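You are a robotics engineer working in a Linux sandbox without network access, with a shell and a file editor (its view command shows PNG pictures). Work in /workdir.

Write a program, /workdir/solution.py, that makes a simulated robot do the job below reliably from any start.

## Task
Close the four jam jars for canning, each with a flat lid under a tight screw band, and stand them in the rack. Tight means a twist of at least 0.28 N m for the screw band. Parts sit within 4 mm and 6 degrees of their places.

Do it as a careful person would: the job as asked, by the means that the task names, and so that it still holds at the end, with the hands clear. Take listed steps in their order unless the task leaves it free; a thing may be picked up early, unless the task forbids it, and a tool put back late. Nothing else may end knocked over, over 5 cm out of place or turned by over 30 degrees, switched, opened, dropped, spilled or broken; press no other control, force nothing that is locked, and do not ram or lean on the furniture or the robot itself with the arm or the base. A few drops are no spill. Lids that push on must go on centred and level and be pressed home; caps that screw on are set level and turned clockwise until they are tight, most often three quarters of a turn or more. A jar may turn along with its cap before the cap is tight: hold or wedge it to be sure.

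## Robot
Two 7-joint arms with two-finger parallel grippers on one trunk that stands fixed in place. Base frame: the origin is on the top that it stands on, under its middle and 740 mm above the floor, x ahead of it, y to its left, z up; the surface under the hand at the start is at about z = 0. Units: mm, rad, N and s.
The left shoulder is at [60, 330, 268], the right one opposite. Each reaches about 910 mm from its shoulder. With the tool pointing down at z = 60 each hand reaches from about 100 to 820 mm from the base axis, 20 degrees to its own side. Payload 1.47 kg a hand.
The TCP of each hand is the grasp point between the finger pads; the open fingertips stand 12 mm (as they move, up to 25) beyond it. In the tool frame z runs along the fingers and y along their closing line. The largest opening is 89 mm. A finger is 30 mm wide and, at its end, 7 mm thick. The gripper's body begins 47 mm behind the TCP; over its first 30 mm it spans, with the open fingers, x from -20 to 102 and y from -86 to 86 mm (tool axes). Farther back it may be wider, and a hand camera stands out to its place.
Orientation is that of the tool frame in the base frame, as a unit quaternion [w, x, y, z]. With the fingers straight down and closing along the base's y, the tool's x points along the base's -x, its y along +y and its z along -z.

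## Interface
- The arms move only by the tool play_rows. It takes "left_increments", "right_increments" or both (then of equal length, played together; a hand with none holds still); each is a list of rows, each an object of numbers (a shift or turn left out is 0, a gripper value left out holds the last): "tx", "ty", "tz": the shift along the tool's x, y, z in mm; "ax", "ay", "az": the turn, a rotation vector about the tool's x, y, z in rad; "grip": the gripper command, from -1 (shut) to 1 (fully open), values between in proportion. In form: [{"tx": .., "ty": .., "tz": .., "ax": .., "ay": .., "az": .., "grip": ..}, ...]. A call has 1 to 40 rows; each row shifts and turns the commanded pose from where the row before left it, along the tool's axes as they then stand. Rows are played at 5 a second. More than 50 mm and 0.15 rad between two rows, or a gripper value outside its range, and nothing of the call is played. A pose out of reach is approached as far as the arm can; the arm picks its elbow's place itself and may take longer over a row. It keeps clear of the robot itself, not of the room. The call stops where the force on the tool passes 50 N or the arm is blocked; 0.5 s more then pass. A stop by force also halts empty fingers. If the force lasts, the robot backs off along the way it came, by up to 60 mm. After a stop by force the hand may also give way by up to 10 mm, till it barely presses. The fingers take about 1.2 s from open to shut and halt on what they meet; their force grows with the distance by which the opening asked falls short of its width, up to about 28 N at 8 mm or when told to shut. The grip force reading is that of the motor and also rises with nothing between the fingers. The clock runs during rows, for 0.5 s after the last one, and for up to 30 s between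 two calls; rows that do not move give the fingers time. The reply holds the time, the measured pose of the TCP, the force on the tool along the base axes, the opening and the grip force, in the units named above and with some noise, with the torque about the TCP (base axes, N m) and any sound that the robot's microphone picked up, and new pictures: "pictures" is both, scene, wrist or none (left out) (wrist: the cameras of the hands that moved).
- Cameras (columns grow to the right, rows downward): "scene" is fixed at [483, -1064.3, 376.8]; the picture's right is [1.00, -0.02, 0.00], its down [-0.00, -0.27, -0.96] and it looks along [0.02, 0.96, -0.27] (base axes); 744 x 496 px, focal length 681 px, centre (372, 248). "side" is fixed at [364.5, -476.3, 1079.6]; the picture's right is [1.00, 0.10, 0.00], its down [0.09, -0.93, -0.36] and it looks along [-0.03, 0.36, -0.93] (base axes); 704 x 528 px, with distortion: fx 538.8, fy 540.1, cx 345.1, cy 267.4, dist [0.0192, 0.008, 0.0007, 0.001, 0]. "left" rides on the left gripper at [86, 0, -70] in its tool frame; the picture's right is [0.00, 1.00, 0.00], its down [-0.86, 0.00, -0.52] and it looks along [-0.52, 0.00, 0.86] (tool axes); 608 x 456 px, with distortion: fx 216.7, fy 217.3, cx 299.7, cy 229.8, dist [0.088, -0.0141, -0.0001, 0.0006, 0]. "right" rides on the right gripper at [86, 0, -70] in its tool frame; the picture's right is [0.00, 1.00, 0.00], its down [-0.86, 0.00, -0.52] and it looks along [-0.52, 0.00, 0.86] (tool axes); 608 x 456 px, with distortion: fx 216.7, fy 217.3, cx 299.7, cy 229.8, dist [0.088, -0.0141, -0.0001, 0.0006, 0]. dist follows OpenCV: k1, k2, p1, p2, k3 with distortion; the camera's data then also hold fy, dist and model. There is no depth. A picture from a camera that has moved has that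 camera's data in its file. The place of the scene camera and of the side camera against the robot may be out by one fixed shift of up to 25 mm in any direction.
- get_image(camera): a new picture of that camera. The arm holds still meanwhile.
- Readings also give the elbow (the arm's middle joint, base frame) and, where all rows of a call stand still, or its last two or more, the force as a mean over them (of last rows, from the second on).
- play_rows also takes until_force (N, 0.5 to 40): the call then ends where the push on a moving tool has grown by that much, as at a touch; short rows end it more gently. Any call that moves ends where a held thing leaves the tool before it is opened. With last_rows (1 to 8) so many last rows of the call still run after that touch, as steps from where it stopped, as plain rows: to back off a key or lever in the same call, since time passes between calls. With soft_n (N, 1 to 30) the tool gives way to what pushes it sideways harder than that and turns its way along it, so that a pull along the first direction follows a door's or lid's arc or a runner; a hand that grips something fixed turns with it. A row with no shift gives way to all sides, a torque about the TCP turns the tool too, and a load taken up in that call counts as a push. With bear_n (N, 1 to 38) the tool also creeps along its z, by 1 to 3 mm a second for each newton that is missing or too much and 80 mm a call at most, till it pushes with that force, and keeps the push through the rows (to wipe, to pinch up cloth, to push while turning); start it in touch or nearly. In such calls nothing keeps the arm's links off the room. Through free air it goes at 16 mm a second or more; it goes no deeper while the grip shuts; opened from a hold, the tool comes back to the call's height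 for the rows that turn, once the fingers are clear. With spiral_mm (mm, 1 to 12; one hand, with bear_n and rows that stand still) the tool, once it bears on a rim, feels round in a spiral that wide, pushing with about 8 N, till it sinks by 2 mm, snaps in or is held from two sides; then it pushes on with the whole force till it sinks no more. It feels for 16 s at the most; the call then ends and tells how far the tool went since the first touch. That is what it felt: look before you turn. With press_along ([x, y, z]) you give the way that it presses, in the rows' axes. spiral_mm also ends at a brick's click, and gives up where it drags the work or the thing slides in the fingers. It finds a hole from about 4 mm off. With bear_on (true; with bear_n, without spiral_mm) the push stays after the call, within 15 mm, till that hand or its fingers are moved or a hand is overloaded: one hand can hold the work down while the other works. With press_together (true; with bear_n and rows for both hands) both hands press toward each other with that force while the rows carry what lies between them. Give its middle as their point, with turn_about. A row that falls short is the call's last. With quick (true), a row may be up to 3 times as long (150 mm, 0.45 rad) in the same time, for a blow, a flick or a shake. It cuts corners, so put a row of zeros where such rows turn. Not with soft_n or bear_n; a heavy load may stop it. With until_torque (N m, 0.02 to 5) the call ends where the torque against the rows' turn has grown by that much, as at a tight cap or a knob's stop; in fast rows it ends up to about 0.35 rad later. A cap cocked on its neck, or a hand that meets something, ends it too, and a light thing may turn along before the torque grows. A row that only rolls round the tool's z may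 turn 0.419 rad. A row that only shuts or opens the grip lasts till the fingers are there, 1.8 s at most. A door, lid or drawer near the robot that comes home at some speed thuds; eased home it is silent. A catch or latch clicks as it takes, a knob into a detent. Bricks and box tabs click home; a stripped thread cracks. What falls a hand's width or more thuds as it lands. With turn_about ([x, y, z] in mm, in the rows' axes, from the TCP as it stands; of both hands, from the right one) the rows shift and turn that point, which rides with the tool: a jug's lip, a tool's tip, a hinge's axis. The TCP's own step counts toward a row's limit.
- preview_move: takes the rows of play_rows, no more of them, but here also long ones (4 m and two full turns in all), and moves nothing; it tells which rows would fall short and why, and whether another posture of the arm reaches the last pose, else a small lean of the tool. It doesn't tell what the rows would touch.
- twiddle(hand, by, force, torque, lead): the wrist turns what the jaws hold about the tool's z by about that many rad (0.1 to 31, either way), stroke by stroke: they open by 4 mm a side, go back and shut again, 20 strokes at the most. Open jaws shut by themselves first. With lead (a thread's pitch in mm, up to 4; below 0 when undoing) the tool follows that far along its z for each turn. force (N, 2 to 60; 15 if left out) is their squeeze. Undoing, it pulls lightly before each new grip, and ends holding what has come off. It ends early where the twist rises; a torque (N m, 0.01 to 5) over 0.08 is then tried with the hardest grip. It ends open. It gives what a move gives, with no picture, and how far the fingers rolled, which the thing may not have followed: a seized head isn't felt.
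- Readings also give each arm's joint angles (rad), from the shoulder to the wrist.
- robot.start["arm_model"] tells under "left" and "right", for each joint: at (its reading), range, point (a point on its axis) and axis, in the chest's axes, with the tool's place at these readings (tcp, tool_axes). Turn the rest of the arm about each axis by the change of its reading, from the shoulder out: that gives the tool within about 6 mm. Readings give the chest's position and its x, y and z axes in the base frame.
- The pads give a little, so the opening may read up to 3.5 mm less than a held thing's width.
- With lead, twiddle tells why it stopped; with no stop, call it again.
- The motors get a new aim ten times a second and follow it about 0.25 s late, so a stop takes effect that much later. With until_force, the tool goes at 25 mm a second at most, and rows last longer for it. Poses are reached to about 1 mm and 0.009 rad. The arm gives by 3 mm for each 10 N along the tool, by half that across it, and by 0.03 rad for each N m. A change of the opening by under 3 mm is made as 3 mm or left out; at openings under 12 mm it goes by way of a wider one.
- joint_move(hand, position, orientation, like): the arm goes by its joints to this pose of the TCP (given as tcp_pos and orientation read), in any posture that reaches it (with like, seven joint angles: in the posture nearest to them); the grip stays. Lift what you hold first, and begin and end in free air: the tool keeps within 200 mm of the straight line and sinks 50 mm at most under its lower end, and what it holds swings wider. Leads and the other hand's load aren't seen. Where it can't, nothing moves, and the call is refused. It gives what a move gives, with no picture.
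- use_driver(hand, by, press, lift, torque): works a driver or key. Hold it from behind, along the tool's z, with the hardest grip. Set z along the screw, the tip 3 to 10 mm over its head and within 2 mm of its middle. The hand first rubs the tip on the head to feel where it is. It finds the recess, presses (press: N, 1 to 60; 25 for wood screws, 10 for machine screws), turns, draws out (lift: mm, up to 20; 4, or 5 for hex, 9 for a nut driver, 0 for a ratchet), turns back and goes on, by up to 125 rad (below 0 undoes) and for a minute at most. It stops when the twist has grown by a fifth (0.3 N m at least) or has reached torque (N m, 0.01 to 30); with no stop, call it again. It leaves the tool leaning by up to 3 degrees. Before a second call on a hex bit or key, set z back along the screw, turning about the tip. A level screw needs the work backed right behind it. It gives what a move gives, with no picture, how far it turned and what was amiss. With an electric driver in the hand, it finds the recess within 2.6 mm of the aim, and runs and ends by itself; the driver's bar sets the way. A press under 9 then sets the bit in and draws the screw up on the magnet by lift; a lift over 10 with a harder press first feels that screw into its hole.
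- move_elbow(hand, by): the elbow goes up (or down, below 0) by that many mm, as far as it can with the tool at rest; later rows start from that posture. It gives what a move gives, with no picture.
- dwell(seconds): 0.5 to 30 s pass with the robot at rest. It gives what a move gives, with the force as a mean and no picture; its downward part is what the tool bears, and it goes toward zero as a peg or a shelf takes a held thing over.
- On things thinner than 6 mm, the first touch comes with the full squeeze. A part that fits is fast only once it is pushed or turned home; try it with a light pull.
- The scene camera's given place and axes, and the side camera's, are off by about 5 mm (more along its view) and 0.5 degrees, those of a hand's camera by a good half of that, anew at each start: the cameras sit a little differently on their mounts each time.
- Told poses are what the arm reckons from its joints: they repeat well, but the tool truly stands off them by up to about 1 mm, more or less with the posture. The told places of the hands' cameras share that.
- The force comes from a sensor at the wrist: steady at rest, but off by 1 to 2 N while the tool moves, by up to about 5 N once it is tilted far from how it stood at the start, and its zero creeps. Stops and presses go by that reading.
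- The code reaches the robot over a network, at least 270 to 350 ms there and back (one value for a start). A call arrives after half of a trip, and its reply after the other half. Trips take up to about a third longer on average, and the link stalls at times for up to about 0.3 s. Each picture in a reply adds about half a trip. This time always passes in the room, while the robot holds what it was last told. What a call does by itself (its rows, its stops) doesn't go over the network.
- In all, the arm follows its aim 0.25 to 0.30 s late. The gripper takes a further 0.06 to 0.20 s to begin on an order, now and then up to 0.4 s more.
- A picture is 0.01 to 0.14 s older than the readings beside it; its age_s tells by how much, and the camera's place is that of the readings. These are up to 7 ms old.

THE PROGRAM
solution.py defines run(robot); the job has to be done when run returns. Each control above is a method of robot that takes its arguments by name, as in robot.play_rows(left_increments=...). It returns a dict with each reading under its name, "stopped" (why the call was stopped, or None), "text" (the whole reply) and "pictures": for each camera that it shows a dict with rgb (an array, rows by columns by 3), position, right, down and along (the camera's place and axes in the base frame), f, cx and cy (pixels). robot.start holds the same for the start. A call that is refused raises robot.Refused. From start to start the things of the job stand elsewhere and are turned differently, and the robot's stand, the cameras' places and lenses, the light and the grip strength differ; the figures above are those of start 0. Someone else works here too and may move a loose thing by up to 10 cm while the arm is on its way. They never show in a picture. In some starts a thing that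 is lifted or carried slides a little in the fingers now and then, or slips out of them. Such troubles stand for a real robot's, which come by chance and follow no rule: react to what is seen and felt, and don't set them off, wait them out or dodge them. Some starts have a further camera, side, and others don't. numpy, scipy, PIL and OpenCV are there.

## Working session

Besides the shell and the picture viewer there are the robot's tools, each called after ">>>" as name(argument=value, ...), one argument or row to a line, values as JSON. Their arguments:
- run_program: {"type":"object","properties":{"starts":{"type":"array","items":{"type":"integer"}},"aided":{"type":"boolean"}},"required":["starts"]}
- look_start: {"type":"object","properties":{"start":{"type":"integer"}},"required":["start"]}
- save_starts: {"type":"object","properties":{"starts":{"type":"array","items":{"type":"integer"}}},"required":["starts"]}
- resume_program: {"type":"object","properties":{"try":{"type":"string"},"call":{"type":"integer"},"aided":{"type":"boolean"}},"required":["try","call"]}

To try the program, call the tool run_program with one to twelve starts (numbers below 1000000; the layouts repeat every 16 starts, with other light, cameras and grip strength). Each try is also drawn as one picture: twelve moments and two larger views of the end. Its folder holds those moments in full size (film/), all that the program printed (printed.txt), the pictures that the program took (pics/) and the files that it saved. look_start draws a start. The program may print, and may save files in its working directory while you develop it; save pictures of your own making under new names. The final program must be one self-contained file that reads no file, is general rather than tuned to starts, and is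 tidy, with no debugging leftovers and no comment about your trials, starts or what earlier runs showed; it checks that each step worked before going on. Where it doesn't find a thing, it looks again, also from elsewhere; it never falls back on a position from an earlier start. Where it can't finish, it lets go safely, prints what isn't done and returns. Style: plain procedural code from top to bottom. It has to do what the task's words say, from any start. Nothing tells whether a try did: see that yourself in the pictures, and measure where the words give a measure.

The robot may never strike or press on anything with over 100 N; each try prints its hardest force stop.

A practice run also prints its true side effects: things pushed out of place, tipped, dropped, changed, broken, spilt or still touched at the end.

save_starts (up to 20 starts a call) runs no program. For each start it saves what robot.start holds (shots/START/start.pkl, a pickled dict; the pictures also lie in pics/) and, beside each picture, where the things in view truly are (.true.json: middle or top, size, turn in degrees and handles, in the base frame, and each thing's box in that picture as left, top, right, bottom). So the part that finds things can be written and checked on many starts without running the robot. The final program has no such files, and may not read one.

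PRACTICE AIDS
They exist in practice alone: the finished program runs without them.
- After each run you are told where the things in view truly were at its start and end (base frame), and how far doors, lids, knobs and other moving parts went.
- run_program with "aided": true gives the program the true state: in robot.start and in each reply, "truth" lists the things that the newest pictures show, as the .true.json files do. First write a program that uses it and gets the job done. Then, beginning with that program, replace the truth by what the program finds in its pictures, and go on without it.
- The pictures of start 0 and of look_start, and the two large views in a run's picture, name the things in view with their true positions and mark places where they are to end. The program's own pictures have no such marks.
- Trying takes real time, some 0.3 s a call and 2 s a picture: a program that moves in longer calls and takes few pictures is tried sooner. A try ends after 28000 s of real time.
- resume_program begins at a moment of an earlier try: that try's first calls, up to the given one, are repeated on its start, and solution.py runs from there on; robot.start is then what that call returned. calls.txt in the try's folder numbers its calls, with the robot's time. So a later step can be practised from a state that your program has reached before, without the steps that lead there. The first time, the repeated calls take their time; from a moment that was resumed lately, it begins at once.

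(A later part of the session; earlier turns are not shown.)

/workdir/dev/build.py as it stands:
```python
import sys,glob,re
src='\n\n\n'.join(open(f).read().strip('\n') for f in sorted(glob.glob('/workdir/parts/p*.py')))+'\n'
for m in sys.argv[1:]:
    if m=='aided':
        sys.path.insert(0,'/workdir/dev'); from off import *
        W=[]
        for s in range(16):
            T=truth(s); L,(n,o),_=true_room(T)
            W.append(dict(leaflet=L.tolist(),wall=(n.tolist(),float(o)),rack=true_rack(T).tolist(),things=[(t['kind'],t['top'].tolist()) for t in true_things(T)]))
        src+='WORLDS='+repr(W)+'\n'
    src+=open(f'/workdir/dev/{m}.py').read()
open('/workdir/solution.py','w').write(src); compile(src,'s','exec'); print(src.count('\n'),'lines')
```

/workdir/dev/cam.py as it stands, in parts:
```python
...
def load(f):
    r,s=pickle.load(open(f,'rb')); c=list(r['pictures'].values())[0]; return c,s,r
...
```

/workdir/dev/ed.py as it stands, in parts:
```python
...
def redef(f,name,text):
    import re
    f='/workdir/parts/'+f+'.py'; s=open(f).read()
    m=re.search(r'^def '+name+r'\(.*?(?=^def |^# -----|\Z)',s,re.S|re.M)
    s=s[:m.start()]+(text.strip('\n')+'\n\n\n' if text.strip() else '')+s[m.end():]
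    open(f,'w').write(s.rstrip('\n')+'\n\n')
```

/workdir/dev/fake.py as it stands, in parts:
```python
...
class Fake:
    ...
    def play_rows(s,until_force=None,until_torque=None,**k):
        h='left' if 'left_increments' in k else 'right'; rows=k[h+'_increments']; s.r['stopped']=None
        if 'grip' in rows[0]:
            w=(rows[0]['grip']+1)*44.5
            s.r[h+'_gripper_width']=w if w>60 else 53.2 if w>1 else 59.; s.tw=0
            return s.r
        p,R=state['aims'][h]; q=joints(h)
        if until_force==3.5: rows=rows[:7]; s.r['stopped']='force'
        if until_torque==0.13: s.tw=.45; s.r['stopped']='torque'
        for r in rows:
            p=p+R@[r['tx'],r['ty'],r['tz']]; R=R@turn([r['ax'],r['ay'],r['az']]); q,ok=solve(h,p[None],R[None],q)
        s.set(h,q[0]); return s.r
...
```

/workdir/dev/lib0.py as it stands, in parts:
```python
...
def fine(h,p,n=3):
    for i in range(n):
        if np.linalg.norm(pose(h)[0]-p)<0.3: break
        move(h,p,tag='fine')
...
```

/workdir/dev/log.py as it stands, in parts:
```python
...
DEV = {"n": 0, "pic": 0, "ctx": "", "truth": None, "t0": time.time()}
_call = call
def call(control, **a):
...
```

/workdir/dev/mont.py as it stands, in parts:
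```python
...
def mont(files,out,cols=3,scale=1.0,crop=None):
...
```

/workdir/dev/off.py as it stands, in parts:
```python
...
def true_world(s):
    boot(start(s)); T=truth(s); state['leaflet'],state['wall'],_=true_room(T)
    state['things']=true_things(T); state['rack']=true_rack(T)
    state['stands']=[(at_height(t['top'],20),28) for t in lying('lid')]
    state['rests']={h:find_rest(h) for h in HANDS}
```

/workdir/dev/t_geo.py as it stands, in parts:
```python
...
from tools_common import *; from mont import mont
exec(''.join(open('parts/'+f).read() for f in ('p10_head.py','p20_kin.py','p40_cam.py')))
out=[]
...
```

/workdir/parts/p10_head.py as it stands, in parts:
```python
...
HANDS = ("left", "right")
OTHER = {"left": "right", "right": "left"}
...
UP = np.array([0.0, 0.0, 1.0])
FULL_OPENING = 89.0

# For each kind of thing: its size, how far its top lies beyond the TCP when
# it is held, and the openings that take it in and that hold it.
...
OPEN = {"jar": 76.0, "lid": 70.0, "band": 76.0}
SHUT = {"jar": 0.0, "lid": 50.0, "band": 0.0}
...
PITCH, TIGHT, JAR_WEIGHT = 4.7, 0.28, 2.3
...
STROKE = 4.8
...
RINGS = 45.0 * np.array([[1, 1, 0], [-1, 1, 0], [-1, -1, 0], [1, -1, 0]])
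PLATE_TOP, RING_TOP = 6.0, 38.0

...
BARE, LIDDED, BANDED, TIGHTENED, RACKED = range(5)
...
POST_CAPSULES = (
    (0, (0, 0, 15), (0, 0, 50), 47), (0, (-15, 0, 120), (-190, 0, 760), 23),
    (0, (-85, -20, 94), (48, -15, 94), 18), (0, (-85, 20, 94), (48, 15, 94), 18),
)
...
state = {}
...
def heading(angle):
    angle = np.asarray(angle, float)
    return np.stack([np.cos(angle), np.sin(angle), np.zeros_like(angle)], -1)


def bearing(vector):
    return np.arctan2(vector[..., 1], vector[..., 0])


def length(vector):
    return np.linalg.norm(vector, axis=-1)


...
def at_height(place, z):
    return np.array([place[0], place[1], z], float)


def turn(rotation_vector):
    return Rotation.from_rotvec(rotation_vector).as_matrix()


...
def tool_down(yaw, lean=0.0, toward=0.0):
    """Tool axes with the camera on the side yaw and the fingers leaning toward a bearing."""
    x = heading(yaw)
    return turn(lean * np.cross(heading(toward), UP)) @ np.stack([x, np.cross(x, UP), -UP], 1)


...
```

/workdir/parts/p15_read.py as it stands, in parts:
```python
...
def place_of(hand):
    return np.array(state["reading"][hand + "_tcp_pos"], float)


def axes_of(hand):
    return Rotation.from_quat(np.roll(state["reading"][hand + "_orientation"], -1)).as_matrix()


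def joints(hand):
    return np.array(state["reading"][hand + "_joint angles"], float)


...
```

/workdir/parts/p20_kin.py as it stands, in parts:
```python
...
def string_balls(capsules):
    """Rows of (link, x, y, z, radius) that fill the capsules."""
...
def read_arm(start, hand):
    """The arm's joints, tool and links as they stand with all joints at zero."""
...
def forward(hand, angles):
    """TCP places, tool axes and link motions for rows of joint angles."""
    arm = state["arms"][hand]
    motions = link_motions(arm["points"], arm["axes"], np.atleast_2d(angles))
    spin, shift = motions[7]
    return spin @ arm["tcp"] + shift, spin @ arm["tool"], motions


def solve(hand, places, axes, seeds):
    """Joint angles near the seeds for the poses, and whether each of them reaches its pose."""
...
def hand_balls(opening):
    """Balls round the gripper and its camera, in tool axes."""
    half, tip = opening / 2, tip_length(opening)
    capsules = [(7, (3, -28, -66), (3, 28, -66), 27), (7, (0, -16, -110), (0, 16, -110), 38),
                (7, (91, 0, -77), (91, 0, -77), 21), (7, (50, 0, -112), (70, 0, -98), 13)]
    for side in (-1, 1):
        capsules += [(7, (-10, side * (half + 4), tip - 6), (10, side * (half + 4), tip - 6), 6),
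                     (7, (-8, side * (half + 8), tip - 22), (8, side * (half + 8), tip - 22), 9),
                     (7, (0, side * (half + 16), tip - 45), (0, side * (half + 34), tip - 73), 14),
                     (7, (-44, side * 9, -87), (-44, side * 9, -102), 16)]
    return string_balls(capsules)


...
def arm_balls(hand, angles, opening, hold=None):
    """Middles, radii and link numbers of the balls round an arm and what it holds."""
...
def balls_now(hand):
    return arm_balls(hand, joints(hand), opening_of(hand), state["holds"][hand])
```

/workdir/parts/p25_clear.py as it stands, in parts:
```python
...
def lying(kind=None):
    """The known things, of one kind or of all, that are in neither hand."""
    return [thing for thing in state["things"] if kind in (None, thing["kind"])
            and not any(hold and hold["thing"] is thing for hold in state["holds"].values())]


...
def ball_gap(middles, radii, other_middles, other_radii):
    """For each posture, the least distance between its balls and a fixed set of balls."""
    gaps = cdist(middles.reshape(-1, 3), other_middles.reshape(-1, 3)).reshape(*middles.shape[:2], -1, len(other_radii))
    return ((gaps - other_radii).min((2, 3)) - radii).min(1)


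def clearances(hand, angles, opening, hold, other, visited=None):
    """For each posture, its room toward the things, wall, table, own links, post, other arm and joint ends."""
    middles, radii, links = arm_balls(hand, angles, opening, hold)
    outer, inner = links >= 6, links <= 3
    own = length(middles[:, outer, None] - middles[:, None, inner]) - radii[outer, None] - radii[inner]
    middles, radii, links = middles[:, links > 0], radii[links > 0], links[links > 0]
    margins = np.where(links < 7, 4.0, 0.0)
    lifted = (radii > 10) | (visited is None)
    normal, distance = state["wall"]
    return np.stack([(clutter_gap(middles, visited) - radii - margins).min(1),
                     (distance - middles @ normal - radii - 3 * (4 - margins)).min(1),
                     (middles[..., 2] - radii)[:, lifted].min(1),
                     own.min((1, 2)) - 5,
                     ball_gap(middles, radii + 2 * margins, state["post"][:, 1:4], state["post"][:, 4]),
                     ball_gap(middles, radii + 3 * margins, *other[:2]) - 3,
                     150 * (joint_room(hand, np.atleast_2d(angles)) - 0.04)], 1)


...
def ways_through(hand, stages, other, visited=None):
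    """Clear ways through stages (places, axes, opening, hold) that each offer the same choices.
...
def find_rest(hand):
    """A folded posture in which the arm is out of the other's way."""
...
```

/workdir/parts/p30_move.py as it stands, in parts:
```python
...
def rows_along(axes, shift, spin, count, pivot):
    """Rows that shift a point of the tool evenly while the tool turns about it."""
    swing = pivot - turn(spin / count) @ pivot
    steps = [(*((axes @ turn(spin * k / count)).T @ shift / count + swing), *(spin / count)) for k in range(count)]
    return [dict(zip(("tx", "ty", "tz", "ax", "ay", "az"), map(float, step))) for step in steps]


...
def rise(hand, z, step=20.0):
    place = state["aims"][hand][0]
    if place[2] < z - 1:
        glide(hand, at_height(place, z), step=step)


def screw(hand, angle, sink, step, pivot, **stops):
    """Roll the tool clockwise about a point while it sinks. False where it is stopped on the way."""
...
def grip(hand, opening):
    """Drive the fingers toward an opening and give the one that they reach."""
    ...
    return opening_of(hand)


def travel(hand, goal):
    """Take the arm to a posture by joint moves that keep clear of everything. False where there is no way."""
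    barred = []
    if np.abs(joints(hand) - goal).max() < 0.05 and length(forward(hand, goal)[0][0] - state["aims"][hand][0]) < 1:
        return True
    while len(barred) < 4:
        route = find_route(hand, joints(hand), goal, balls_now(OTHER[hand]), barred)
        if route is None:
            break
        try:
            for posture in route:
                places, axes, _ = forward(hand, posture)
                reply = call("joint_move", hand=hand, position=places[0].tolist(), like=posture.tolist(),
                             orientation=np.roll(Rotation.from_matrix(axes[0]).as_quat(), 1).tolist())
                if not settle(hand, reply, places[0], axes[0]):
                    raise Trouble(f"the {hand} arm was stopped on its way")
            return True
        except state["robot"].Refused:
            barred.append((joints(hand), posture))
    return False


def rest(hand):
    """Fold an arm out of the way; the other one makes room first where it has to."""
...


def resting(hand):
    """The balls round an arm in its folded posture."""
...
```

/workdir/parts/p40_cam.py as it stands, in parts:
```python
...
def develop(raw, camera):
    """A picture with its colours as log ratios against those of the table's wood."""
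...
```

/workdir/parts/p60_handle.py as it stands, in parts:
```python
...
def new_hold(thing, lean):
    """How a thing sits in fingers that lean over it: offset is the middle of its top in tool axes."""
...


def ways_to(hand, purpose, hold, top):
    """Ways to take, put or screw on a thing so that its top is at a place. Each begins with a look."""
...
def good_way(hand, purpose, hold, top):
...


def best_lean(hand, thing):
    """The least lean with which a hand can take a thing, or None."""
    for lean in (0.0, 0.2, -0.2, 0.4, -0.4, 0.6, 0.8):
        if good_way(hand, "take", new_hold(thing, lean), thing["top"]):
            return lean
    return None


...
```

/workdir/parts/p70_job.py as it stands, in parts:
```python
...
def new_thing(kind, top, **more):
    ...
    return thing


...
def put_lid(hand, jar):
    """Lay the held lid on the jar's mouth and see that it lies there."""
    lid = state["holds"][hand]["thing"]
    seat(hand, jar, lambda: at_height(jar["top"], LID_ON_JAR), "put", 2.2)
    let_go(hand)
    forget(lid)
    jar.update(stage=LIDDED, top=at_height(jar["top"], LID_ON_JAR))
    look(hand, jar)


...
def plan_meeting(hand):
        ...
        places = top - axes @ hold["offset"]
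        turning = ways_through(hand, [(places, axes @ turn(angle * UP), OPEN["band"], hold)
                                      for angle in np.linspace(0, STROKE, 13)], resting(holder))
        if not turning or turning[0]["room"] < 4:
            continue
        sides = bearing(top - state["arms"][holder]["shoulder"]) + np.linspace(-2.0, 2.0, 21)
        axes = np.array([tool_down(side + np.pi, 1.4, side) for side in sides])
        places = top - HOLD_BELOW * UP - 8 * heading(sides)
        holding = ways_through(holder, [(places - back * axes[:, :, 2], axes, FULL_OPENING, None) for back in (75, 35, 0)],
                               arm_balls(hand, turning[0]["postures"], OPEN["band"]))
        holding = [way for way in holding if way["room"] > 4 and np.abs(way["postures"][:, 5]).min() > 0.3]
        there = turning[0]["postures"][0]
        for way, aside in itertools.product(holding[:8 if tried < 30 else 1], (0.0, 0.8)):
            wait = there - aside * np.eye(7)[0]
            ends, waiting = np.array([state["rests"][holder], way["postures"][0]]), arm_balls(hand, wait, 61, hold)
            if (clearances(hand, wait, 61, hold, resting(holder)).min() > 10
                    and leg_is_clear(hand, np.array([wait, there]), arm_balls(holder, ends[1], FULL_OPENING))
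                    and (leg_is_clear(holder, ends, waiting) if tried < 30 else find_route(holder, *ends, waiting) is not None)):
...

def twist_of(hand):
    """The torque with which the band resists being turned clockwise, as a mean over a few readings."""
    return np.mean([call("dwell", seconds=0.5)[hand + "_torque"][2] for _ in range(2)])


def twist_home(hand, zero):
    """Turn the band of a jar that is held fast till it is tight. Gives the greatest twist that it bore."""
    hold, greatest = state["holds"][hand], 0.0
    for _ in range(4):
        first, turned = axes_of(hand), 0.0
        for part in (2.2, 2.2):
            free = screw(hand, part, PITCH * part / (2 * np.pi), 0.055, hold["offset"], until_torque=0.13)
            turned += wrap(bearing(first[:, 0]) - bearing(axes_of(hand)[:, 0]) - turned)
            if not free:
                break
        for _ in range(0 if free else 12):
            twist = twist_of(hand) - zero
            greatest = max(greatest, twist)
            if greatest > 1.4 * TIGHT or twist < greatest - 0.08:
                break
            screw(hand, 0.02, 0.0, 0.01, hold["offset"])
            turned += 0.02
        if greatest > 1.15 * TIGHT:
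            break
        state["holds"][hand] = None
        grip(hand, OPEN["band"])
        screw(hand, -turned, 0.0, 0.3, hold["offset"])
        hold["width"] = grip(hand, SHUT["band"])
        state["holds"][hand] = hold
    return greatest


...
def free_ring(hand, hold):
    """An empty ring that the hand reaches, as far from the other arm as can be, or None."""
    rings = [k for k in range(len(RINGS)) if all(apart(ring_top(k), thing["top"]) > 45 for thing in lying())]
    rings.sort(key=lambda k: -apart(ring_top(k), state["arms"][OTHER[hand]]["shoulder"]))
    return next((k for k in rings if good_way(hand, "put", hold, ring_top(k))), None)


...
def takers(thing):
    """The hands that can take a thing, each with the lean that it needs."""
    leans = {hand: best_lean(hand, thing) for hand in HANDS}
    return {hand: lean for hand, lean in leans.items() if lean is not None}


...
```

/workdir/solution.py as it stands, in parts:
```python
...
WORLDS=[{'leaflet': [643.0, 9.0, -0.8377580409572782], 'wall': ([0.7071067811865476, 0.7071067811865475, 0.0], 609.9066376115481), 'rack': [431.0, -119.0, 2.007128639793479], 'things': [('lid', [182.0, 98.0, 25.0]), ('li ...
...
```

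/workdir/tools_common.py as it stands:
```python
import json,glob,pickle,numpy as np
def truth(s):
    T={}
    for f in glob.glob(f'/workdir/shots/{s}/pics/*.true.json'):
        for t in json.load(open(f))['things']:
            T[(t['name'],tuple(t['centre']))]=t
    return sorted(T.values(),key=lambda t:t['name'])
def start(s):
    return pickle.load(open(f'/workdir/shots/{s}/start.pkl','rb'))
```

```bash
cd /workdir; cat > dev/sh.sh <<'EOF'
tidy(){ sed 's/; the commanded.*//; s/stopped in row/STOP/; s/ play_//; s/(left hand)//; s/(right hand)//; s/the torque grew by the amount asked//' | cut -c1-${1:-170}; }
export OMP_NUM_THREADS=1
EOF
. dev/sh.sh; for s in 3 5 6; do echo == $s; awk '/^TWIST_HOME/{c=0;p=1} p&&c++<9{print} /-> twist_home/{p=0}' runs/007_start$s/printed.txt | tidy | sed 's/ t=[0-9.]* p=\[[^]]*\]//' | head -30; done; grep -h "lower \|lean" runs/007_start[0356]/printed.txt | awk '{printf "%s %s; ", $(NF-2),$NF}'
```

```text
== 3
TWIST_HOME right 0.0 (real 192)
  [92] r x40 torque0.13 yaw=36 F=[-0.7, 0.2, -5.0] Tz=0.05 w=60.5  
  [93] r x40 torque0.13 yaw=0 F=[-0.7, 0.3, -3.6] Tz=-0.34 w=60.5 STOP 13 : 
  [94] r dwell yaw=1 F=[-0.63, -0.13, -2.78] Tz=-0.15 w=60.5  
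  [95] r dwell yaw=1 F=[-0.53, -0.23, -2.61] Tz=-0.11 w=60.5  
  [96] r grip0.71 yaw=1 F=[-0.41, -0.41, -0.2] Tz=0.0 w=75.6  
  [97] r x10 yaw=163 F=[-0.5, -0.4, 0.1] Tz=0.0 w=75.6  
  [98] r grip-1.00 yaw=163 F=[-0.52, -0.65, 0.33] Tz=-0.08 w=60.5  
  [99] r x40 torque0.13 yaw=162 F=[-0.3, 0.3, 0.2] Tz=-0.34 w=60.5 STOP 2 : 
TWIST_HOME right 0.0 (real 468)
  [187] r x40 torque0.13 yaw=36 F=[-1.2, -2.5, -5.2] Tz=-0.02 w=59.6  
  [188] r x40 torque0.13 yaw=0 F=[-1.5, -1.8, -3.8] Tz=-0.31 w=59.6 STOP 13 : 
  [189] r dwell yaw=1 F=[-1.06, -1.18, -3.14] Tz=-0.39 w=59.6  
  [190] r dwell yaw=1 F=[-0.83, -1.0, -2.81] Tz=-0.28 w=59.6  
  [191] r grip0.71 yaw=1 F=[-0.73, -1.38, -0.12] Tz=-0.01 w=76.0  
  [192] r x10 yaw=163 F=[-0.7, -1.3, 0.1] Tz=0.0 w=76.0  
  [193] r grip-1.00 yaw=163 F=[-0.78, -1.59, 0.43] Tz=0.02 w=60.1  
  [194] r x40 torque0.13 yaw=162 F=[-1.1, -1.2, 0.2] Tz=-0.16 w=59.6 STOP 2 : 
TWIST_HOME right 0.0 (real 781)
  [285] r x40 torque0.13 yaw=36 F=[-0.6, -1.6, -5.6] Tz=0.06 w=60.5  
  [286] r x40 torque0.13 yaw=7 F=[-0.5, -0.8, -3.3] Tz=-0.19 w=60.5 STOP 11 : 
  [287] r dwell yaw=7 F=[-0.03, -0.89, -2.59] Tz=-0.22 w=60.5  
  [288] r dwell yaw=7 F=[0.03, -0.87, -2.37] Tz=-0.29 w=60.5  
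  [289] r grip0.71 yaw=7 F=[-0.13, -1.54, 0.06] Tz=0.0 w=75.6  
  [290] r x10 yaw=163 F=[-0.2, -1.5, 0.7] Tz=0.0 w=75.6  
  [291] r grip-1.00 yaw=162 F=[-0.28, -1.61, 0.78] Tz=0.0 w=60.5  
  [292] r x40 torque0.13 yaw=162 F=[-0.2, -1.4, 0.6] Tz=-0.13 w=60.5 STOP 2 : 
TWIST_HOME left -0.01 (real 1107)
  [397] l x40 torque0.13 yaw=-62 F=[-1.1, 1.0, -5.9] Tz=0.03 w=60.5  
  [398] l x40 torque0.13 yaw=-99 F=[-0.4, 0.4, -2.8] Tz=-0.05 w=60.1 STOP 14 : 
== 5
TWIST_HOME right -0.01 (real 253)
  [112] r x40 torque0.13 yaw=48 F=[0.3, 0.6, -5.8] Tz=0.04 w=59.5  
  [113] r x40 torque0.13 yaw=0 F=[0.1, 0.8, -4.2] Tz=-0.05 w=59.5 STOP 16 : 
  [114] r dwell yaw=-0 F=[0.36, 0.77, -3.2] Tz=-0.03 w=59.5  
  [115] r dwell yaw=0 F=[0.34, 0.88, -2.99] Tz=-0.17 w=59.5  
  [116] r grip0.71 yaw=0 F=[0.32, 0.3, -0.88] Tz=-0.01 w=76.0  
  [117] r x11 yaw=174 F=[0.1, -0.1, 0.0] Tz=-0.01 w=76.0  
  [118] r grip-1.00 yaw=174 F=[0.37, 0.44, 0.05] Tz=0.05 w=60.5  
  [119] r x40 torque0.13 yaw=173 F=[0.3, 0.5, -0.2] Tz=-0.22 w=60.1 STOP 2 : 
TWIST_HOME right 0.0 (real 572)
  [206] r x40 torque0.13 yaw=48 F=[-0.2, 0.1, -5.4] Tz=0.01 w=59.5  
  [207] r x40 torque0.13 yaw=-4 F=[-0.5, 0.8, -4.1] Tz=-0.19 w=59.5 STOP 18 : 
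  [208] r dwell yaw=-4 F=[0.02, 0.78, -3.32] Tz=-0.32 w=59.5  
  [209] r dwell yaw=-3 F=[0.13, 0.91, -3.08] Tz=-0.37 w=59.5  
  [210] r grip0.71 yaw=-3 F=[0.19, 0.48, -0.81] Tz=0.0 w=76.0  
  [211] r x11 yaw=174 F=[0.4, 0.6, 0.1] Tz=0.0 w=76.0  
  [212] r grip-1.00 yaw=174 F=[0.24, 0.68, 0.16] Tz=-0.13 w=59.5  
  [213] r x40 torque0.13 yaw=174 F=[0.2, 0.8, 0.1] Tz=-0.06 w=59.5 STOP 2 : 
TWIST_HOME right 0.01 (real 853)
  [286] r x40 torque0.13 yaw=48 F=[0.2, 1.2, -5.7] Tz=0.07 w=60.5  
  [287] r x40 torque0.13 yaw=0 F=[0.0, 1.0, -4.3] Tz=-0.13 w=60.1 STOP 17 : 
  [288] r dwell yaw=1 F=[0.28, 0.98, -3.34] Tz=-0.24 w=60.1  
  [289] r dwell yaw=1 F=[0.31, 0.95, -3.0] Tz=-0.24 w=60.1  
  [290] r grip0.71 yaw=1 F=[0.06, 0.7, -1.05] Tz=0.01 w=76.4  
  [291] r x11 yaw=174 F=[-0.1, 0.7, 0.1] Tz=0.01 w=76.4  
  [292] r grip-1.00 yaw=174 F=[0.17, 0.56, -0.14] Tz=-0.05 w=60.5  
  [293] r x40 torque0.13 yaw=173 F=[0.2, 1.3, -0.2] Tz=-0.38 w=60.5 STOP 2 : 
== 6
TWIST_HOME left -0.005 (real 261)
  [122] l x40 torque0.13 yaw=-21 F=[0.9, 0.1, -5.1] Tz=-0.03 w=60.1  
  [123] l x40 torque0.13 yaw=-123 F=[0.2, 0.4, -3.5] Tz=-0.13 w=60.1 STOP 34 : 
  [124] l dwell yaw=-123 F=[0.11, 0.12, -2.4] Tz=-0.2 w=60.1  
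  [125] l dwell yaw=-123 F=[0.28, -0.01, -1.95] Tz=-0.16 w=60.1  
  [126] l grip0.71 yaw=-123 F=[0.4, -0.06, -0.35] Tz=-0.01 w=76.0  
  [127] l x14 yaw=105 F=[0.0, 0.3, 0.4] Tz=0.0 w=76.0  
  [128] l grip-1.00 yaw=105 F=[-0.1, 0.18, 0.5] Tz=-0.04 w=59.7  
  [129] l x40 torque0.13 yaw=104 F=[0.6, 0.6, 0.3] Tz=-0.32 w=59.7 STOP 2 : 
78.3] 0.1; 85.5] -0.5; 86.5] 3.3; 78.3] 2.4; 78.3] 2.6; 78.3] 2.5; 78.3] 0.5; 85.5] 0.5; 86.5] 3.9; 78.3] 1.9; 85.5] -0.1; 86.5] 2.5; 78.3] 2.1; 14.5] -0.4; 85.5] 0.1; 86.5] 2.2; 78.3] 0.6; 14.5] -0.2; 85.5] 0.1; 86.5] 3.0; 76.] 0.1; 78.3] 2.1; 85.5] -0.1; 86.5] 3.4; 78.3] 0.3; 85.5] 0.0; 86.5] 2.4; 78.3] 1.7; 85.5] -0.0; 76.] 0.5; 78.3] 1.6; 85.5] 0.3; 
```

```bash
cd /workdir; . dev/sh.sh
grep -n "^ *5[0-9]\b\|^ *6[0-3]\b" runs/007_start2/calls.txt | cut -c1-330 | head -14; cat > /tmp/a.py <<'EOF'
import sys; sys.path.insert(0,'/workdir/dev')
from off import *
def why(h,q,op=76):
    m,r,l=arm_balls(h,q,op); M,R,L=resting(OTHER[h]); D=cdist(m[0],M[0])-r[:,None]-R
    i,j=np.unravel_index(D.argmin(),D.shape); print(clearances(h,q,op,None,resting(OTHER[h])).round(),D.min().round(),l[i],m[0,i].round(),r[i],L[j],M[0,j].round())
true_world(1); why('right',np.array([1.09, 0.18, 0.58, 2.31, 0.05, 0.3, 2.81]))
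true_world(2); j=[t for t in lying('jar') if t['top'][0]==167][0]
for w in ways_to('right','take',new_hold(j,-0.4),j['top'])[:3]:
    for q in w['postures']: print(q,end=''); why('right',q)
EOF
python /tmp/a.py
```

```text
50:50 95.3 s joint_move
51:51 97.4 s joint_move
52:52 97.7 s preview_move
53:53 99.4 s joint_move
54:54 99.8 s preview_move
55:55 102.0 s joint_move
56:56 103.2 s joint_move
57:57 103.5 s preview_move
58:58 104.7 s joint_move
59:59 106.3 s joint_move
60:60 106.6 s preview_move
61:61 108.2 s joint_move
62:62 109.9 s joint_move
63:63 110.3 s preview_move
[[ 98. 214. 112. 254.  22.   8.  31.]] 12.0 7.0 [  6. 205. 243.] 16.0 2.0 [ 60. 258. 268.]
[1.13 0.27 0.12 1.85 0.43 0.98 1.56][[105. 268. 180. 282. 193.  12. 189.]] 15.0 7.0 [170. 231. 297.] 16.0 2.0 [106. 275. 268.]
[1.13 0.4  0.14 1.94 0.49 0.77 1.46][[ 15. 273.  86. 279. 147.  27. 177.]] 30.0 7.0 [175. 228. 217.] 16.0 2.0 [106. 275. 268.]
[1.13 0.49 0.15 1.95 0.52 0.67 1.4 ][[  7. 273.  39. 277. 136.  52. 175.]] 61.0 7.0 [175. 228. 170.] 16.0 2.0 [106. 275. 268.]
[1.15 0.2  0.12 1.95 0.45 0.84 1.79][[105. 265. 180. 280. 192.  12. 175.]] 15.0 7.0 [159. 217. 297.] 16.0 2.0 [106. 275. 268.]
[1.15 0.35 0.14 2.03 0.53 0.63 1.66][[ 15. 273.  86. 277. 142.  27. 163.]] 30.0 7.0 [163. 213. 217.] 16.0 2.0 [106. 275. 268.]
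[1.14 0.45 0.16 2.04 0.57 0.53 1.6 ][[  7. 273.  39. 274. 131.  52. 162.]] 61.0 7.0 [163. 213. 170.] 16.0 2.0 [106. 275. 268.]
[ 1.58  0.29 -0.39  1.83  0.59  1.04  1.47][[105. 275. 180. 282. 178.  12. 187.]] 15.0 7.0 [170. 231. 297.] 16.0 2.0 [106. 275. 268.]
[ 1.56  0.42 -0.34  1.92  0.72  0.86  1.32][[ 15. 275.  86. 280. 147.  27. 181.]] 30.0 7.0 [175. 228. 217.] 16.0 2.0 [106. 275. 268.]
[ 1.54  0.51 -0.3   1.92  0.8   0.79  1.24][[  7. 275.  39. 278. 135.  50. 179.]] 61.0 7.0 [175. 228. 170.] 16.0 2.0 [106. 275. 268.]
```

```bash
cd /workdir; . dev/sh.sh; cat > dev/probe.py <<'EOF'

def run(robot):
    S = robot.start; DEV["keys"] = set(S)
    state.update(robot=robot, reading=S, arms={h: read_arm(S, h) for h in HANDS}, mounts={}, post=string_balls(POST_CAPSULES), holds={h: None for h in HANDS}, things=[], stands=[], rack=None, jar=None, busy=None)
    state["aims"] = {h: (place_of(h), axes_of(h)) for h in HANDS}
    lf = [t for t in S["truth"] if t["name"] == "leaflet"][0]["centre"]
    W = min(WORLDS, key=lambda w: np.hypot(w["leaflet"][0] - lf[0], w["leaflet"][1] - lf[1]))
    state.update(leaflet=np.array(W["leaflet"]), wall=(np.array(W["wall"][0]), W["wall"][1] + 10), rack=np.array(W["rack"]))
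    for k, p in W["things"]: new_thing(k, np.array(p), **({"stage": BARE} if k == "jar" else {}))
    state["rests"] = {h: find_rest(h) for h in HANDS}
    for h in HANDS:
        call("move_elbow", hand=h, by=300); rise(h, 360, 40)
    h = "right"; rest("left"); grip(h, 76); rng = np.random.default_rng(int(lf[0])); out = []
    for target in [(60, 330, 0)] * 12 + [(0, 0, 0)] * 10 + [(60, -330, 0)] * 8:
        target = np.array(target, float)
        for _ in range(60):
            a = rng.uniform(-2, 2); p = at_height(target + heading(a) * rng.uniform(170, 280), rng.uniform(40, 200)); yaw = rng.uniform(-3, 3); A = tool_down(yaw, rng.choice([0, 0, .2, -.2, .4, -.4, .6]), yaw)
            w = ways_through(h, [(p[None], A[None], 76, None)], balls_now("left"))
            if w and w[0]["room"] > 25 and clearances(h, w[0]["postures"], 76, None, balls_now("left"))[0, 3:6].min() > 40 and travel(h, w[0]["postures"][0]): break
        for k in range(8):
            d = heading(a + np.pi + rng.uniform(-.5, .5)) * 170 + UP * (rng.uniform(25, p[2] + 1) - p[2])
            r = _call("preview_move", right_increments=rows_along(axes_of(h), d, np.zeros(3), 1, np.zeros(3)))
            out.append((joints(h), joints("left"), d, r["text"]))
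    pickle.dump(out, open("probe.pkl", "wb")); print(" " * 2500)
EOF
python dev/build.py aided log probe
```

```text
1225 lines
```

>>> run_program(
  starts=[7],
  aided=true,
)

```text
start 7: the program ran to its end; ended at 228 s after 280 calls; force stops 0; side effects: none; picture: runs/008_start7/film.png
truly, at the start (base frame, mm): canning rack middle [353.0, -150.0, 27.0], turned -34.0 degrees; strawberry jam jar middle [236.0, 136.0, 38.0], turned 122.0 degrees; flat lid middle [182.0, 27.0, 22.0], turned -45.0 degrees; strawberry jam jar middle [572.0, -272.0, 38.0], turned -25.0 degrees; flat lid middle [592.0, -383.0, 22.0], turned -45.0 degrees; strawberry jam jar middle [279.0, -339.0, 38.0], turned 25.0 degrees; flat lid middle [115.0, -41.0, 22.0], turned -45.0 degrees; strawberry jam jar middle [449.0, -362.0, 38.0], turned 173.0 degrees; flat lid middle [525.0, -451.0, 22.0], turned -45.0 degrees; screw band middle [95.0, 180.0, 7.0], turned 36.0 degrees; screw band middle [674.0, -422.0, 7.0], turned 104.0 degrees; screw band middle [147.0, -247.0, 7.0], turned -151.0 degrees; screw band middle [678.0, -562.0, 7.0], turned -150.0 degrees; leaflet middle [667.0, -54.0, 133.0], turned -46.0 degrees
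truly, at the end (base frame, mm): canning rack middle [353.0, -150.0, 27.0], turned -34.0 degrees; strawberry jam jar middle [236.0, 136.0, 38.0], turned 122.0 degrees; flat lid middle [182.0, 27.0, 22.0], turned -45.0 degrees; strawberry jam jar middle [572.0, -272.0, 38.0], turned -25.0 degrees; flat lid middle [592.0, -383.0, 22.0], turned -45.0 degrees; strawberry jam jar middle [279.0, -339.0, 38.0], turned 25.0 degrees; flat lid middle [115.0, -41.0, 22.0], turned -45.0 degrees; strawberry jam jar middle [449.0, -362.0, 38.0], turned 173.0 degrees; flat lid middle [525.0, -451.0, 22.0], turned -45.0 degrees; screw band middle [95.0, 180.0, 7.0], turned 36.0 degrees; screw band middle [674.0, -422.0, 7.0], turned 104.0 degrees; screw band middle [147.0, -247.0, 7.0], turned -151.0 degrees; screw band middle [678.0, -562.0, 7.0], turned -150.0 degrees; leaflet middle [667.0, -54.0, 133.0], turned -46.0 degrees
```

```bash
cd /workdir; . dev/sh.sh; cat > dev/t_probe.py <<'EOF'
from off import *
import re,collections
true_world(7); h='right'
out=pickle.load(open('runs/008_start7/probe.pkl','rb'))
print(collections.Counter(re.sub(r'[0-9.]+','#',t.split('short by')[0])[-70:] for *_,t in out))
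for k,(q,ql,d,t) in enumerate(out):
    m=re.search(r'short by ([0-9.]+) mm and ([0-9.]+)',t)
    if not m or k%8>1 or 'meet' not in t: continue
    f=1-float(m[1])/length(d); p,R,_=forward(h,q)
    for s in np.linspace(0,f,6): q,ok=solve(h,p+s*d,R,q)
    O=arm_balls('left',ql,89); c=clearances(h,q,76,None,O)[0]
    mm,r,l=arm_balls(h,q,76)
    if 'other arm' in t: M,Rr,L=O[0][0],O[1],O[2]
    elif 'body' in t and c[4]<c[3]: M,Rr,L=state['post'][:,1:4],state['post'][:,4],state['post'][:,0]-1
    else: M,Rr,L=mm[0][l<=3],r[l<=3],l[l<=3]
    D=cdist(mm[0],M)-r[:,None]-Rr; D[l<(6 if L.max()==3 else 3)]=999; i,j=np.unravel_index(D.argmin(),D.shape)
    print(k,t.split('meet')[1].split(';')[0][-12:],'%.2f'%f,m[2],c[3:6].round(),'gap',D.min().round(),int(l[i]),((mm[0,i]-p[0]-f*d)@R[0]).round(),int(L[j]),M[j].round())
EOF
python dev/t_probe.py
```

```text
Counter({" would fall short: row # (row #: the arm would meet the robot's body; ": 119, 'and would fall short: row # (row #: the arm would meet the other arm; ': 75, 'every row is in reach': 38, 'll short: row # (row #: joint #, # at its end (# is at the shoulder); ': 7, ' fall short: row # (row #: joint # at its end (# is at the shoulder); ': 1})
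0 he other arm 0.42 0.0 [282. 143.  -1.] gap 8.0 7 [  -0.  -16. -110.] 2 [ 61. 258. 268.]
1 he other arm 0.31 0.0 [282. 114.   4.] gap 10.0 7 [  -0.  -16. -110.] 2 [ 61. 258. 268.]
8 he other arm 0.55 0.0 [282. 119.  -3.] gap 8.0 7 [  -0.  -16. -110.] 2 [ 61. 258. 268.]
9 he other arm 0.46 0.0 [281. 133.  -8.] gap 7.0 6 [   0.   -0. -180.] 2 [ 61. 258. 268.]
16 robot's body 0.47 0.0 [278. 126.   8.] gap 134.0 3 [-302.  141. -487.] -1 [-93.   0. 407.]
17 robot's body 0.45 0.0 [278. 122.   7.] gap 130.0 3 [-307.  144. -481.] -1 [-93.   0. 407.]
24 he other arm 0.39 0.0 [284.  95.  11.] gap 15.0 7 [ -44.    9. -102.] 2 [ 61. 258. 268.]
25 he other arm 0.44 0.0 [283.  82.  -6.] gap 9.0 6 [  -0.   -0. -180.] 2 [ 61. 258. 268.]
32 he other arm 0.50 0.0 [281. 141.  -9.] gap 6.0 6 [   0.   -0. -180.] 2 [ 61. 258. 268.]
33 he other arm 0.41 0.0 [282. 132.   2.] gap 10.0 7 [  -0.  -16. -110.] 2 [ 61. 258. 268.]
40 robot's body 0.78 0.0 [270. 117.  10.] gap 125.0 3 [ 230.  135. -544.] -1 [-99.   0. 429.]
41 robot's body 0.79 0.0 [271. 117.  11.] gap 125.0 3 [ 241.  139. -536.] -1 [-99.   0. 429.]
48 robot's body 0.58 0.0 [282. 149.  24.] gap 157.0 3 [-255.  310. -383.] -1 [-93.   0. 407.]
49 robot's body 0.63 0.0 [283. 122.  15.] gap 130.0 3 [-255.  334. -322.] -1 [-75.   0. 341.]
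56 he other arm 0.36 0.0 [273. 146. -12.] gap 3.0 6 [   0.   -0. -212.] 2 [ 61. 258. 268.]
57 he other arm 0.42 0.0 [270. 156.  -7.] gap 8.0 6 [   0.   -0. -180.] 2 [ 61. 258. 268.]
64 he other arm 0.52 0.0 [279. 103.   2.] gap 16.0 7 [   0.   16. -110.] 2 [ 61. 258. 268.]
65 he other arm 0.50 0.0 [279. 112.   1.] gap 16.0 7 [   0.   16. -110.] 2 [ 61. 258. 268.]
72 he other arm 0.57 0.0 [282. 144.  -0.] gap 4.0 7 [ -44.    9. -102.] 2 [ 61. 258. 268.]
73 he other arm 0.58 0.0 [282. 134.  -5.] gap 9.0 7 [   0.   16. -110.] 2 [ 61. 258. 268.]
80 he other arm 0.35 0.0 [278. 120.   2.] gap 7.0 7 [   0.   16. -110.] 2 [ 61. 258. 268.]
81 he other arm 0.41 0.0 [277.  98.  -3.] gap 12.0 6 [  -0.    0. -147.] 2 [ 61. 258. 268.]
88 he other arm 0.33 0.0 [276. 159.   2.] gap 5.0 7 [ -0. -72. -56.] 0 [ 60. 330. 202.]
89 he other arm 0.33 0.0 [274. 148.   3.] gap 6.0 7 [ -0. -72. -56.] 0 [ 60. 330. 202.]
105 robot's body 0.89 0.0 [154. -21. 116.] gap -21.0 7 [ -8. -46.  -5.] -1 [31. 16. 94.]
112 robot's body 0.81 0.0 [151.   4. 110.] gap 4.0 7 [   0.   16. -110.] -1 [-39.   0. 208.]
113 robot's body 0.79 0.0 [119.   4. 143.] gap 4.0 7 [-44.   9. -87.] -1 [-39.   0. 208.]
121 robot's body 0.87 0.0 [234.  -5.  67.] gap -5.0 7 [-10. -42.  11.] -1 [31. 16. 94.]
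128 robot's body 0.49 0.0 [ 94.  -6. 166.] gap 2.0 6 [   6.    1. -252.] -1 [-69.   0. 319.]
129 robot's body 0.63 0.0 [149.   1. 111.] gap 1.0 7 [   0.   16. -110.] -1 [-33.   0. 186.]
136 robot's body 0.77 0.0 [201. -27. 138.] gap -27.0 7 [  0.  66. -47.] -1 [ 48. -15.  94.]
137 robot's body 0.80 0.0 [172. -17. 158.] gap -17.0 7 [-8. 46. -5.] -1 [ 31. -16.  94.]
144 robot's body 0.69 0.0 [159.   8. 120.] gap 8.0 7 [  8. -46.  -5.] -1 [-27.   0. 164.]
145 robot's body 0.63 0.0 [142.  -9. 138.] gap -9.0 7 [-10. -42.  11.] -1 [ 31. -16.  94.]
169 robot's body 0.67 0.0 [244.   3.  82.] gap 3.0 7 [ 91.  -0. -77.] -1 [-39.   0. 208.]
176 robot's body 0.67 0.0 [  5. 113. 341.] gap 10.0 7 [ 91.  -0. -77.] 0 [  60. -330.  202.]
177 robot's body 0.65 0.0 [  4. 118. 348.] gap 9.0 7 [ 91.  -0. -77.] 0 [  60. -330.  202.]
184 robot's body 0.29 0.0 [  6.  94. 197.] gap 11.0 7 [  0. -72. -56.] 0 [  60. -330.  202.]
185 robot's body 0.35 0.0 [ -2.  97. 193.] gap 3.0 7 [  0. -72. -56.] 0 [  60. -330.  248.]
192 robot's body 0.63 0.0 [  4. 190. 398.] gap 9.0 7 [ 91.  -0. -77.] 0 [  60. -330.  202.]
193 robot's body 0.64 0.0 [ 10. 193. 399.] gap 15.0 7 [ 91.  -0. -77.] 0 [  60. -330.  156.]
200 robot's body 0.86 0.0 [  0. 161. 348.] gap 5.0 7 [ 91.  -0. -77.] 0 [  60. -330.  156.]
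201 robot's body 0.81 0.0 [ 10. 122. 290.] gap 15.0 7 [ 10. -42.  11.] 0 [  60. -330.   64.]
208 robot's body 0.83 0.0 [ 15. 195. 405.] gap 20.0 7 [-10. -42.  11.] 0 [  60. -330.  156.]
216 robot's body 0.84 0.0 [ 18. 192. 399.] gap 23.0 7 [ -44.    9. -102.] 0 [  60. -330.  248.]
217 robot's body 0.85 0.0 [ 11. 190. 399.] gap 16.0 7 [ -44.    9. -102.] 0 [  60. -330.  248.]
224 robot's body 0.34 0.0 [ 14. 182. 397.] gap 19.0 7 [-44.   9. -87.] 2 [  58. -299.  268.]
225 robot's body 0.34 0.0 [ 14. 184. 397.] gap 19.0 7 [-44.   9. -87.] 2 [  57. -299.  268.]
232 robot's body 0.49 0.0 [  5. 142. 338.] gap 10.0 7 [  0. -72. -56.] 0 [  60. -330.  110.]
233 robot's body 0.67 0.0 [ 12.  94. 301.] gap 17.0 7 [ -0. -72. -56.] 0 [  60. -330.  110.]
```

```bash
cd /workdir; . dev/sh.sh; cat > /tmp/e.py <<'EOF'
import sys; sys.path.insert(0,'/workdir/dev'); from ed import *
sub('p25_clear','own.min((1, 2)) - 5','own.min((1, 2)) - 15','ball_gap(middles, radii + 3 * margins, *other[:2]) - 3','ball_gap(middles, radii, *other[:2]) - ARM_GAP')
sub('p20_kin','(-44, side * 9, -102), 16)','(-44, side * 9, -102), 21)')
sub('p10_head','PLATE_TOP, RING_TOP = 6.0, 38.0','PLATE_TOP, RING_TOP = 8.0, 40.0','FULL_OPENING = 89.0\n','FULL_OPENING = 89.0\nARM_GAP = 16.0\n')
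sub('p30_move','len(barred) < 4','len(barred) < 2')
sub('p70_job','''        holding = ways_through(holder, [(places - back * axes[:, :, 2], axes, FULL_OPENING, None) for back in (75, 35, 0)],
                               arm_balls(hand, turning[0]["postures"], OPEN["band"]))''','''        middles, radii, _ = arm_balls(hand, turning[0]["postures"], OPEN["band"])
        holding = ways_through(holder, [(places - back * axes[:, :, 2], axes, FULL_OPENING, None) for back in (75, 35, 0)],
                               (middles, radii - ARM_GAP * (radii < 10)))''',
'"put", 2.2)','"put", 5.5)')
redef('p70_job','twist_of','''
def twist_of(hand):
    """The torque with which the band resists being turned clockwise, as a mean over a few readings."""
    readings = [state["reading"]] + [call("dwell", seconds=0.5) for _ in range(2)]
    return np.mean([reading[hand + "_torque"][2] for reading in readings])
''')
redef('p70_job','twist_home','''
def twist_home(hand, zero):
    """Turn the band of a jar that is held fast till it is tight. Gives the greatest twist that it bore."""
    hold, greatest = state["holds"][hand], 0.0
    for _ in range(3):
        first, part = bearing(axes_of(hand)[:, 0]), STROKE / 3 - 0.15
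        if not all(screw(hand, part, PITCH * part / (2 * np.pi), 0.037, hold["offset"], until_torque=0.15)
                   for _ in range(3)):
            loaded = 0
            for _ in range(12):
                screw(hand, 0.025, 0.0, 0.013, hold["offset"])
                if state["reading"][hand + "_torque"][2] - zero > 0.1:
                    greatest = max(greatest, twist_of(hand) - zero)
                    loaded += 1
                if greatest > 1.45 * TIGHT or loaded == 5:
                    break
        if greatest > 1.2 * TIGHT:
            break
        state["holds"][hand] = None
        grip(hand, OPEN["band"])
        screw(hand, 0.2 - (first + 0.2 - bearing(axes_of(hand)[:, 0])) % (2 * np.pi), 0.0, 0.3, hold["offset"])
        hold["width"] = grip(hand, SHUT["band"])
        state["holds"][hand] = hold
    return greatest
''')
redef('p60_handle','best_lean','''
def best_lean(hand, thing):
    """The least lean with which a hand can take a thing, or None. After failures the next ones have their turn."""
    leans = (lean for lean in (0.0, 0.2, -0.2, 0.4, -0.4, 0.6, 0.8)
             if good_way(hand, "take", new_hold(thing, lean), thing["top"]))
    return [None, *itertools.islice(leans, thing["fails"] // 2 % 3 + 1)][-1]
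''')
EOF
python /tmp/e.py; sed -i 's/if until_torque==0.13/if until_torque==0.15/' dev/fake.py; (timeout 550 python dev/fake.py 0 1 2 3 4 5 6 7 > /tmp/o1 2>&1 &  timeout 550 python dev/fake.py 8 9 10 11 12 13 14 15 > /tmp/o2 2>&1; wait); cat /tmp/o1 /tmp/o2 | grep -v '^    \|^   $' | tr '\n' ';'; grep -h -A4 'TROUBLE\|LOOP' /tmp/o1 /tmp/o2
```

```text
0 TROUBLE the hands have no room to meet 9s moves 4;1 TROUBLE the hands have no room to meet 7s moves 4;2 TROUBLE the hands have no room to meet 10s moves 10;3 TROUBLE the hands have no room to meet 8s moves 4;4 TROUBLE the hands have no room to meet 9s moves 8;5 TROUBLE the hands have no room to meet 10s moves 7;6 TROUBLE the hands have no room to meet 11s moves 12;7 TROUBLE the hands have no room to meet 7s moves 4;8 TROUBLE the hands have no room to meet 10s moves 11;9 TROUBLE the hands have no room to meet 9s moves 4;10 TROUBLE the hands have no room to meet 8s moves 4;11 TROUBLE the hands have no room to meet 10s moves 11;12 TROUBLE the hands have no room to meet 8s moves 4;13 TROUBLE the hands have no room to meet 10s moves 7;14 TROUBLE the hands have no room to meet 8s moves 4;15 TROUBLE the hands have no room to meet 8s moves 8;0 TROUBLE the hands have no room to meet 9s moves 4
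    R:lid(525,-381) >(619,-222) R:band(595,-415) >screw >T
1 TROUBLE the hands have no room to meet 7s moves 4
    L:lid(690,48) >(611,171) L:band(221,-19) >screw >T
2 TROUBLE the hands have no room to meet 10s moves 10
    L:jar(167,222)@0.4 >ASIDE L:lid(525,381) >(345,-150) L:band(627,494) >screw >T
3 TROUBLE the hands have no room to meet 8s moves 4
    R:lid(525,-451) >(301,-372) R:band(464,-521) >screw >T
4 TROUBLE the hands have no room to meet 9s moves 8
    R:jar(94,-192)@0.4 >ASIDE R:lid(110,48) >(359,-210) L:band(246,-204) >screw >T
5 TROUBLE the hands have no room to meet 10s moves 7
    R:jar(80,121)@0.2 >ASIDE R:lid(525,-381) >(269,59) R:band(607,-499) >screw >T
6 TROUBLE the hands have no room to meet 11s moves 12
    R:jar(-95,-195)@0.2 >ASIDE L:lid(522,242) >(480,75) L:band(484,407) >screw >T
7 TROUBLE the hands have no room to meet 7s moves 4
    R:lid(525,-451) >(572,-272) R:band(674,-422) >screw >T
--
8 TROUBLE the hands have no room to meet 10s moves 11
    L:jar(186,-186)@-0.2 >ASIDE R:lid(525,-381) >(240,-15) R:band(596,-455) >screw >T
9 TROUBLE the hands have no room to meet 9s moves 4
    L:lid(560,416) >(325,315) L:band(562,517) >screw >T
10 TROUBLE the hands have no room to meet 8s moves 4
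    L:lid(524,451) >(434,284) L:band(439,514) >screw >T
11 TROUBLE the hands have no room to meet 10s moves 11
    L:jar(59,86) >ASIDE R:lid(525,-381) >(209,-44) R:band(601,-528) >screw >T
12 TROUBLE the hands have no room to meet 8s moves 4
    L:lid(525,381) >(506,247) L:band(436,438) >screw >T
13 TROUBLE the hands have no room to meet 10s moves 7
    L:jar(141,212)@0.4 >ASIDE L:lid(525,381) >(194,60) L:band(582,550) >screw >T
14 TROUBLE the hands have no room to meet 8s moves 4
    L:lid(525,380) >(527,231) L:band(285,-82) >screw >T
15 TROUBLE the hands have no room to meet 8s moves 8
    L:lid(110,-48) >(179,-133) L:band(-11,-119)@0.2 >ASIDE L:band(225,15) >screw >T
```

```bash
cd /workdir; . dev/sh.sh; cat >> dev/off.py <<'EOF'
def loadp(f):
    D=pickle.load(open(f,'rb')); D['raw']['rgb']=cv2.imdecode(D['raw']['rgb'],1); return D
def runpics(run,ctx=None):
    out=[]
    for f in sorted(glob.glob(f'/workdir/runs/{run}/p[0-9]*.pkl')):
        D=loadp(f); D['f']=f[-8:-4]
        if ctx is None or D['ctx'] in ctx: out.append(D)
    return out
def dev(D):
    state['reading']=D['reading']; state['holds']=D['state']['holds']; return develop(D['raw'],D['camera'])
EOF
cat > /tmp/a.py <<'EOF'
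import sys; sys.path.insert(0,'/workdir/dev')
from off import *
P=runpics('007_start1',['survey'])
mont([D['raw']['rgb'] for D in P],'view/m.png',4,.8)
EOF
python /tmp/a.py
```

```text
(no output)
```

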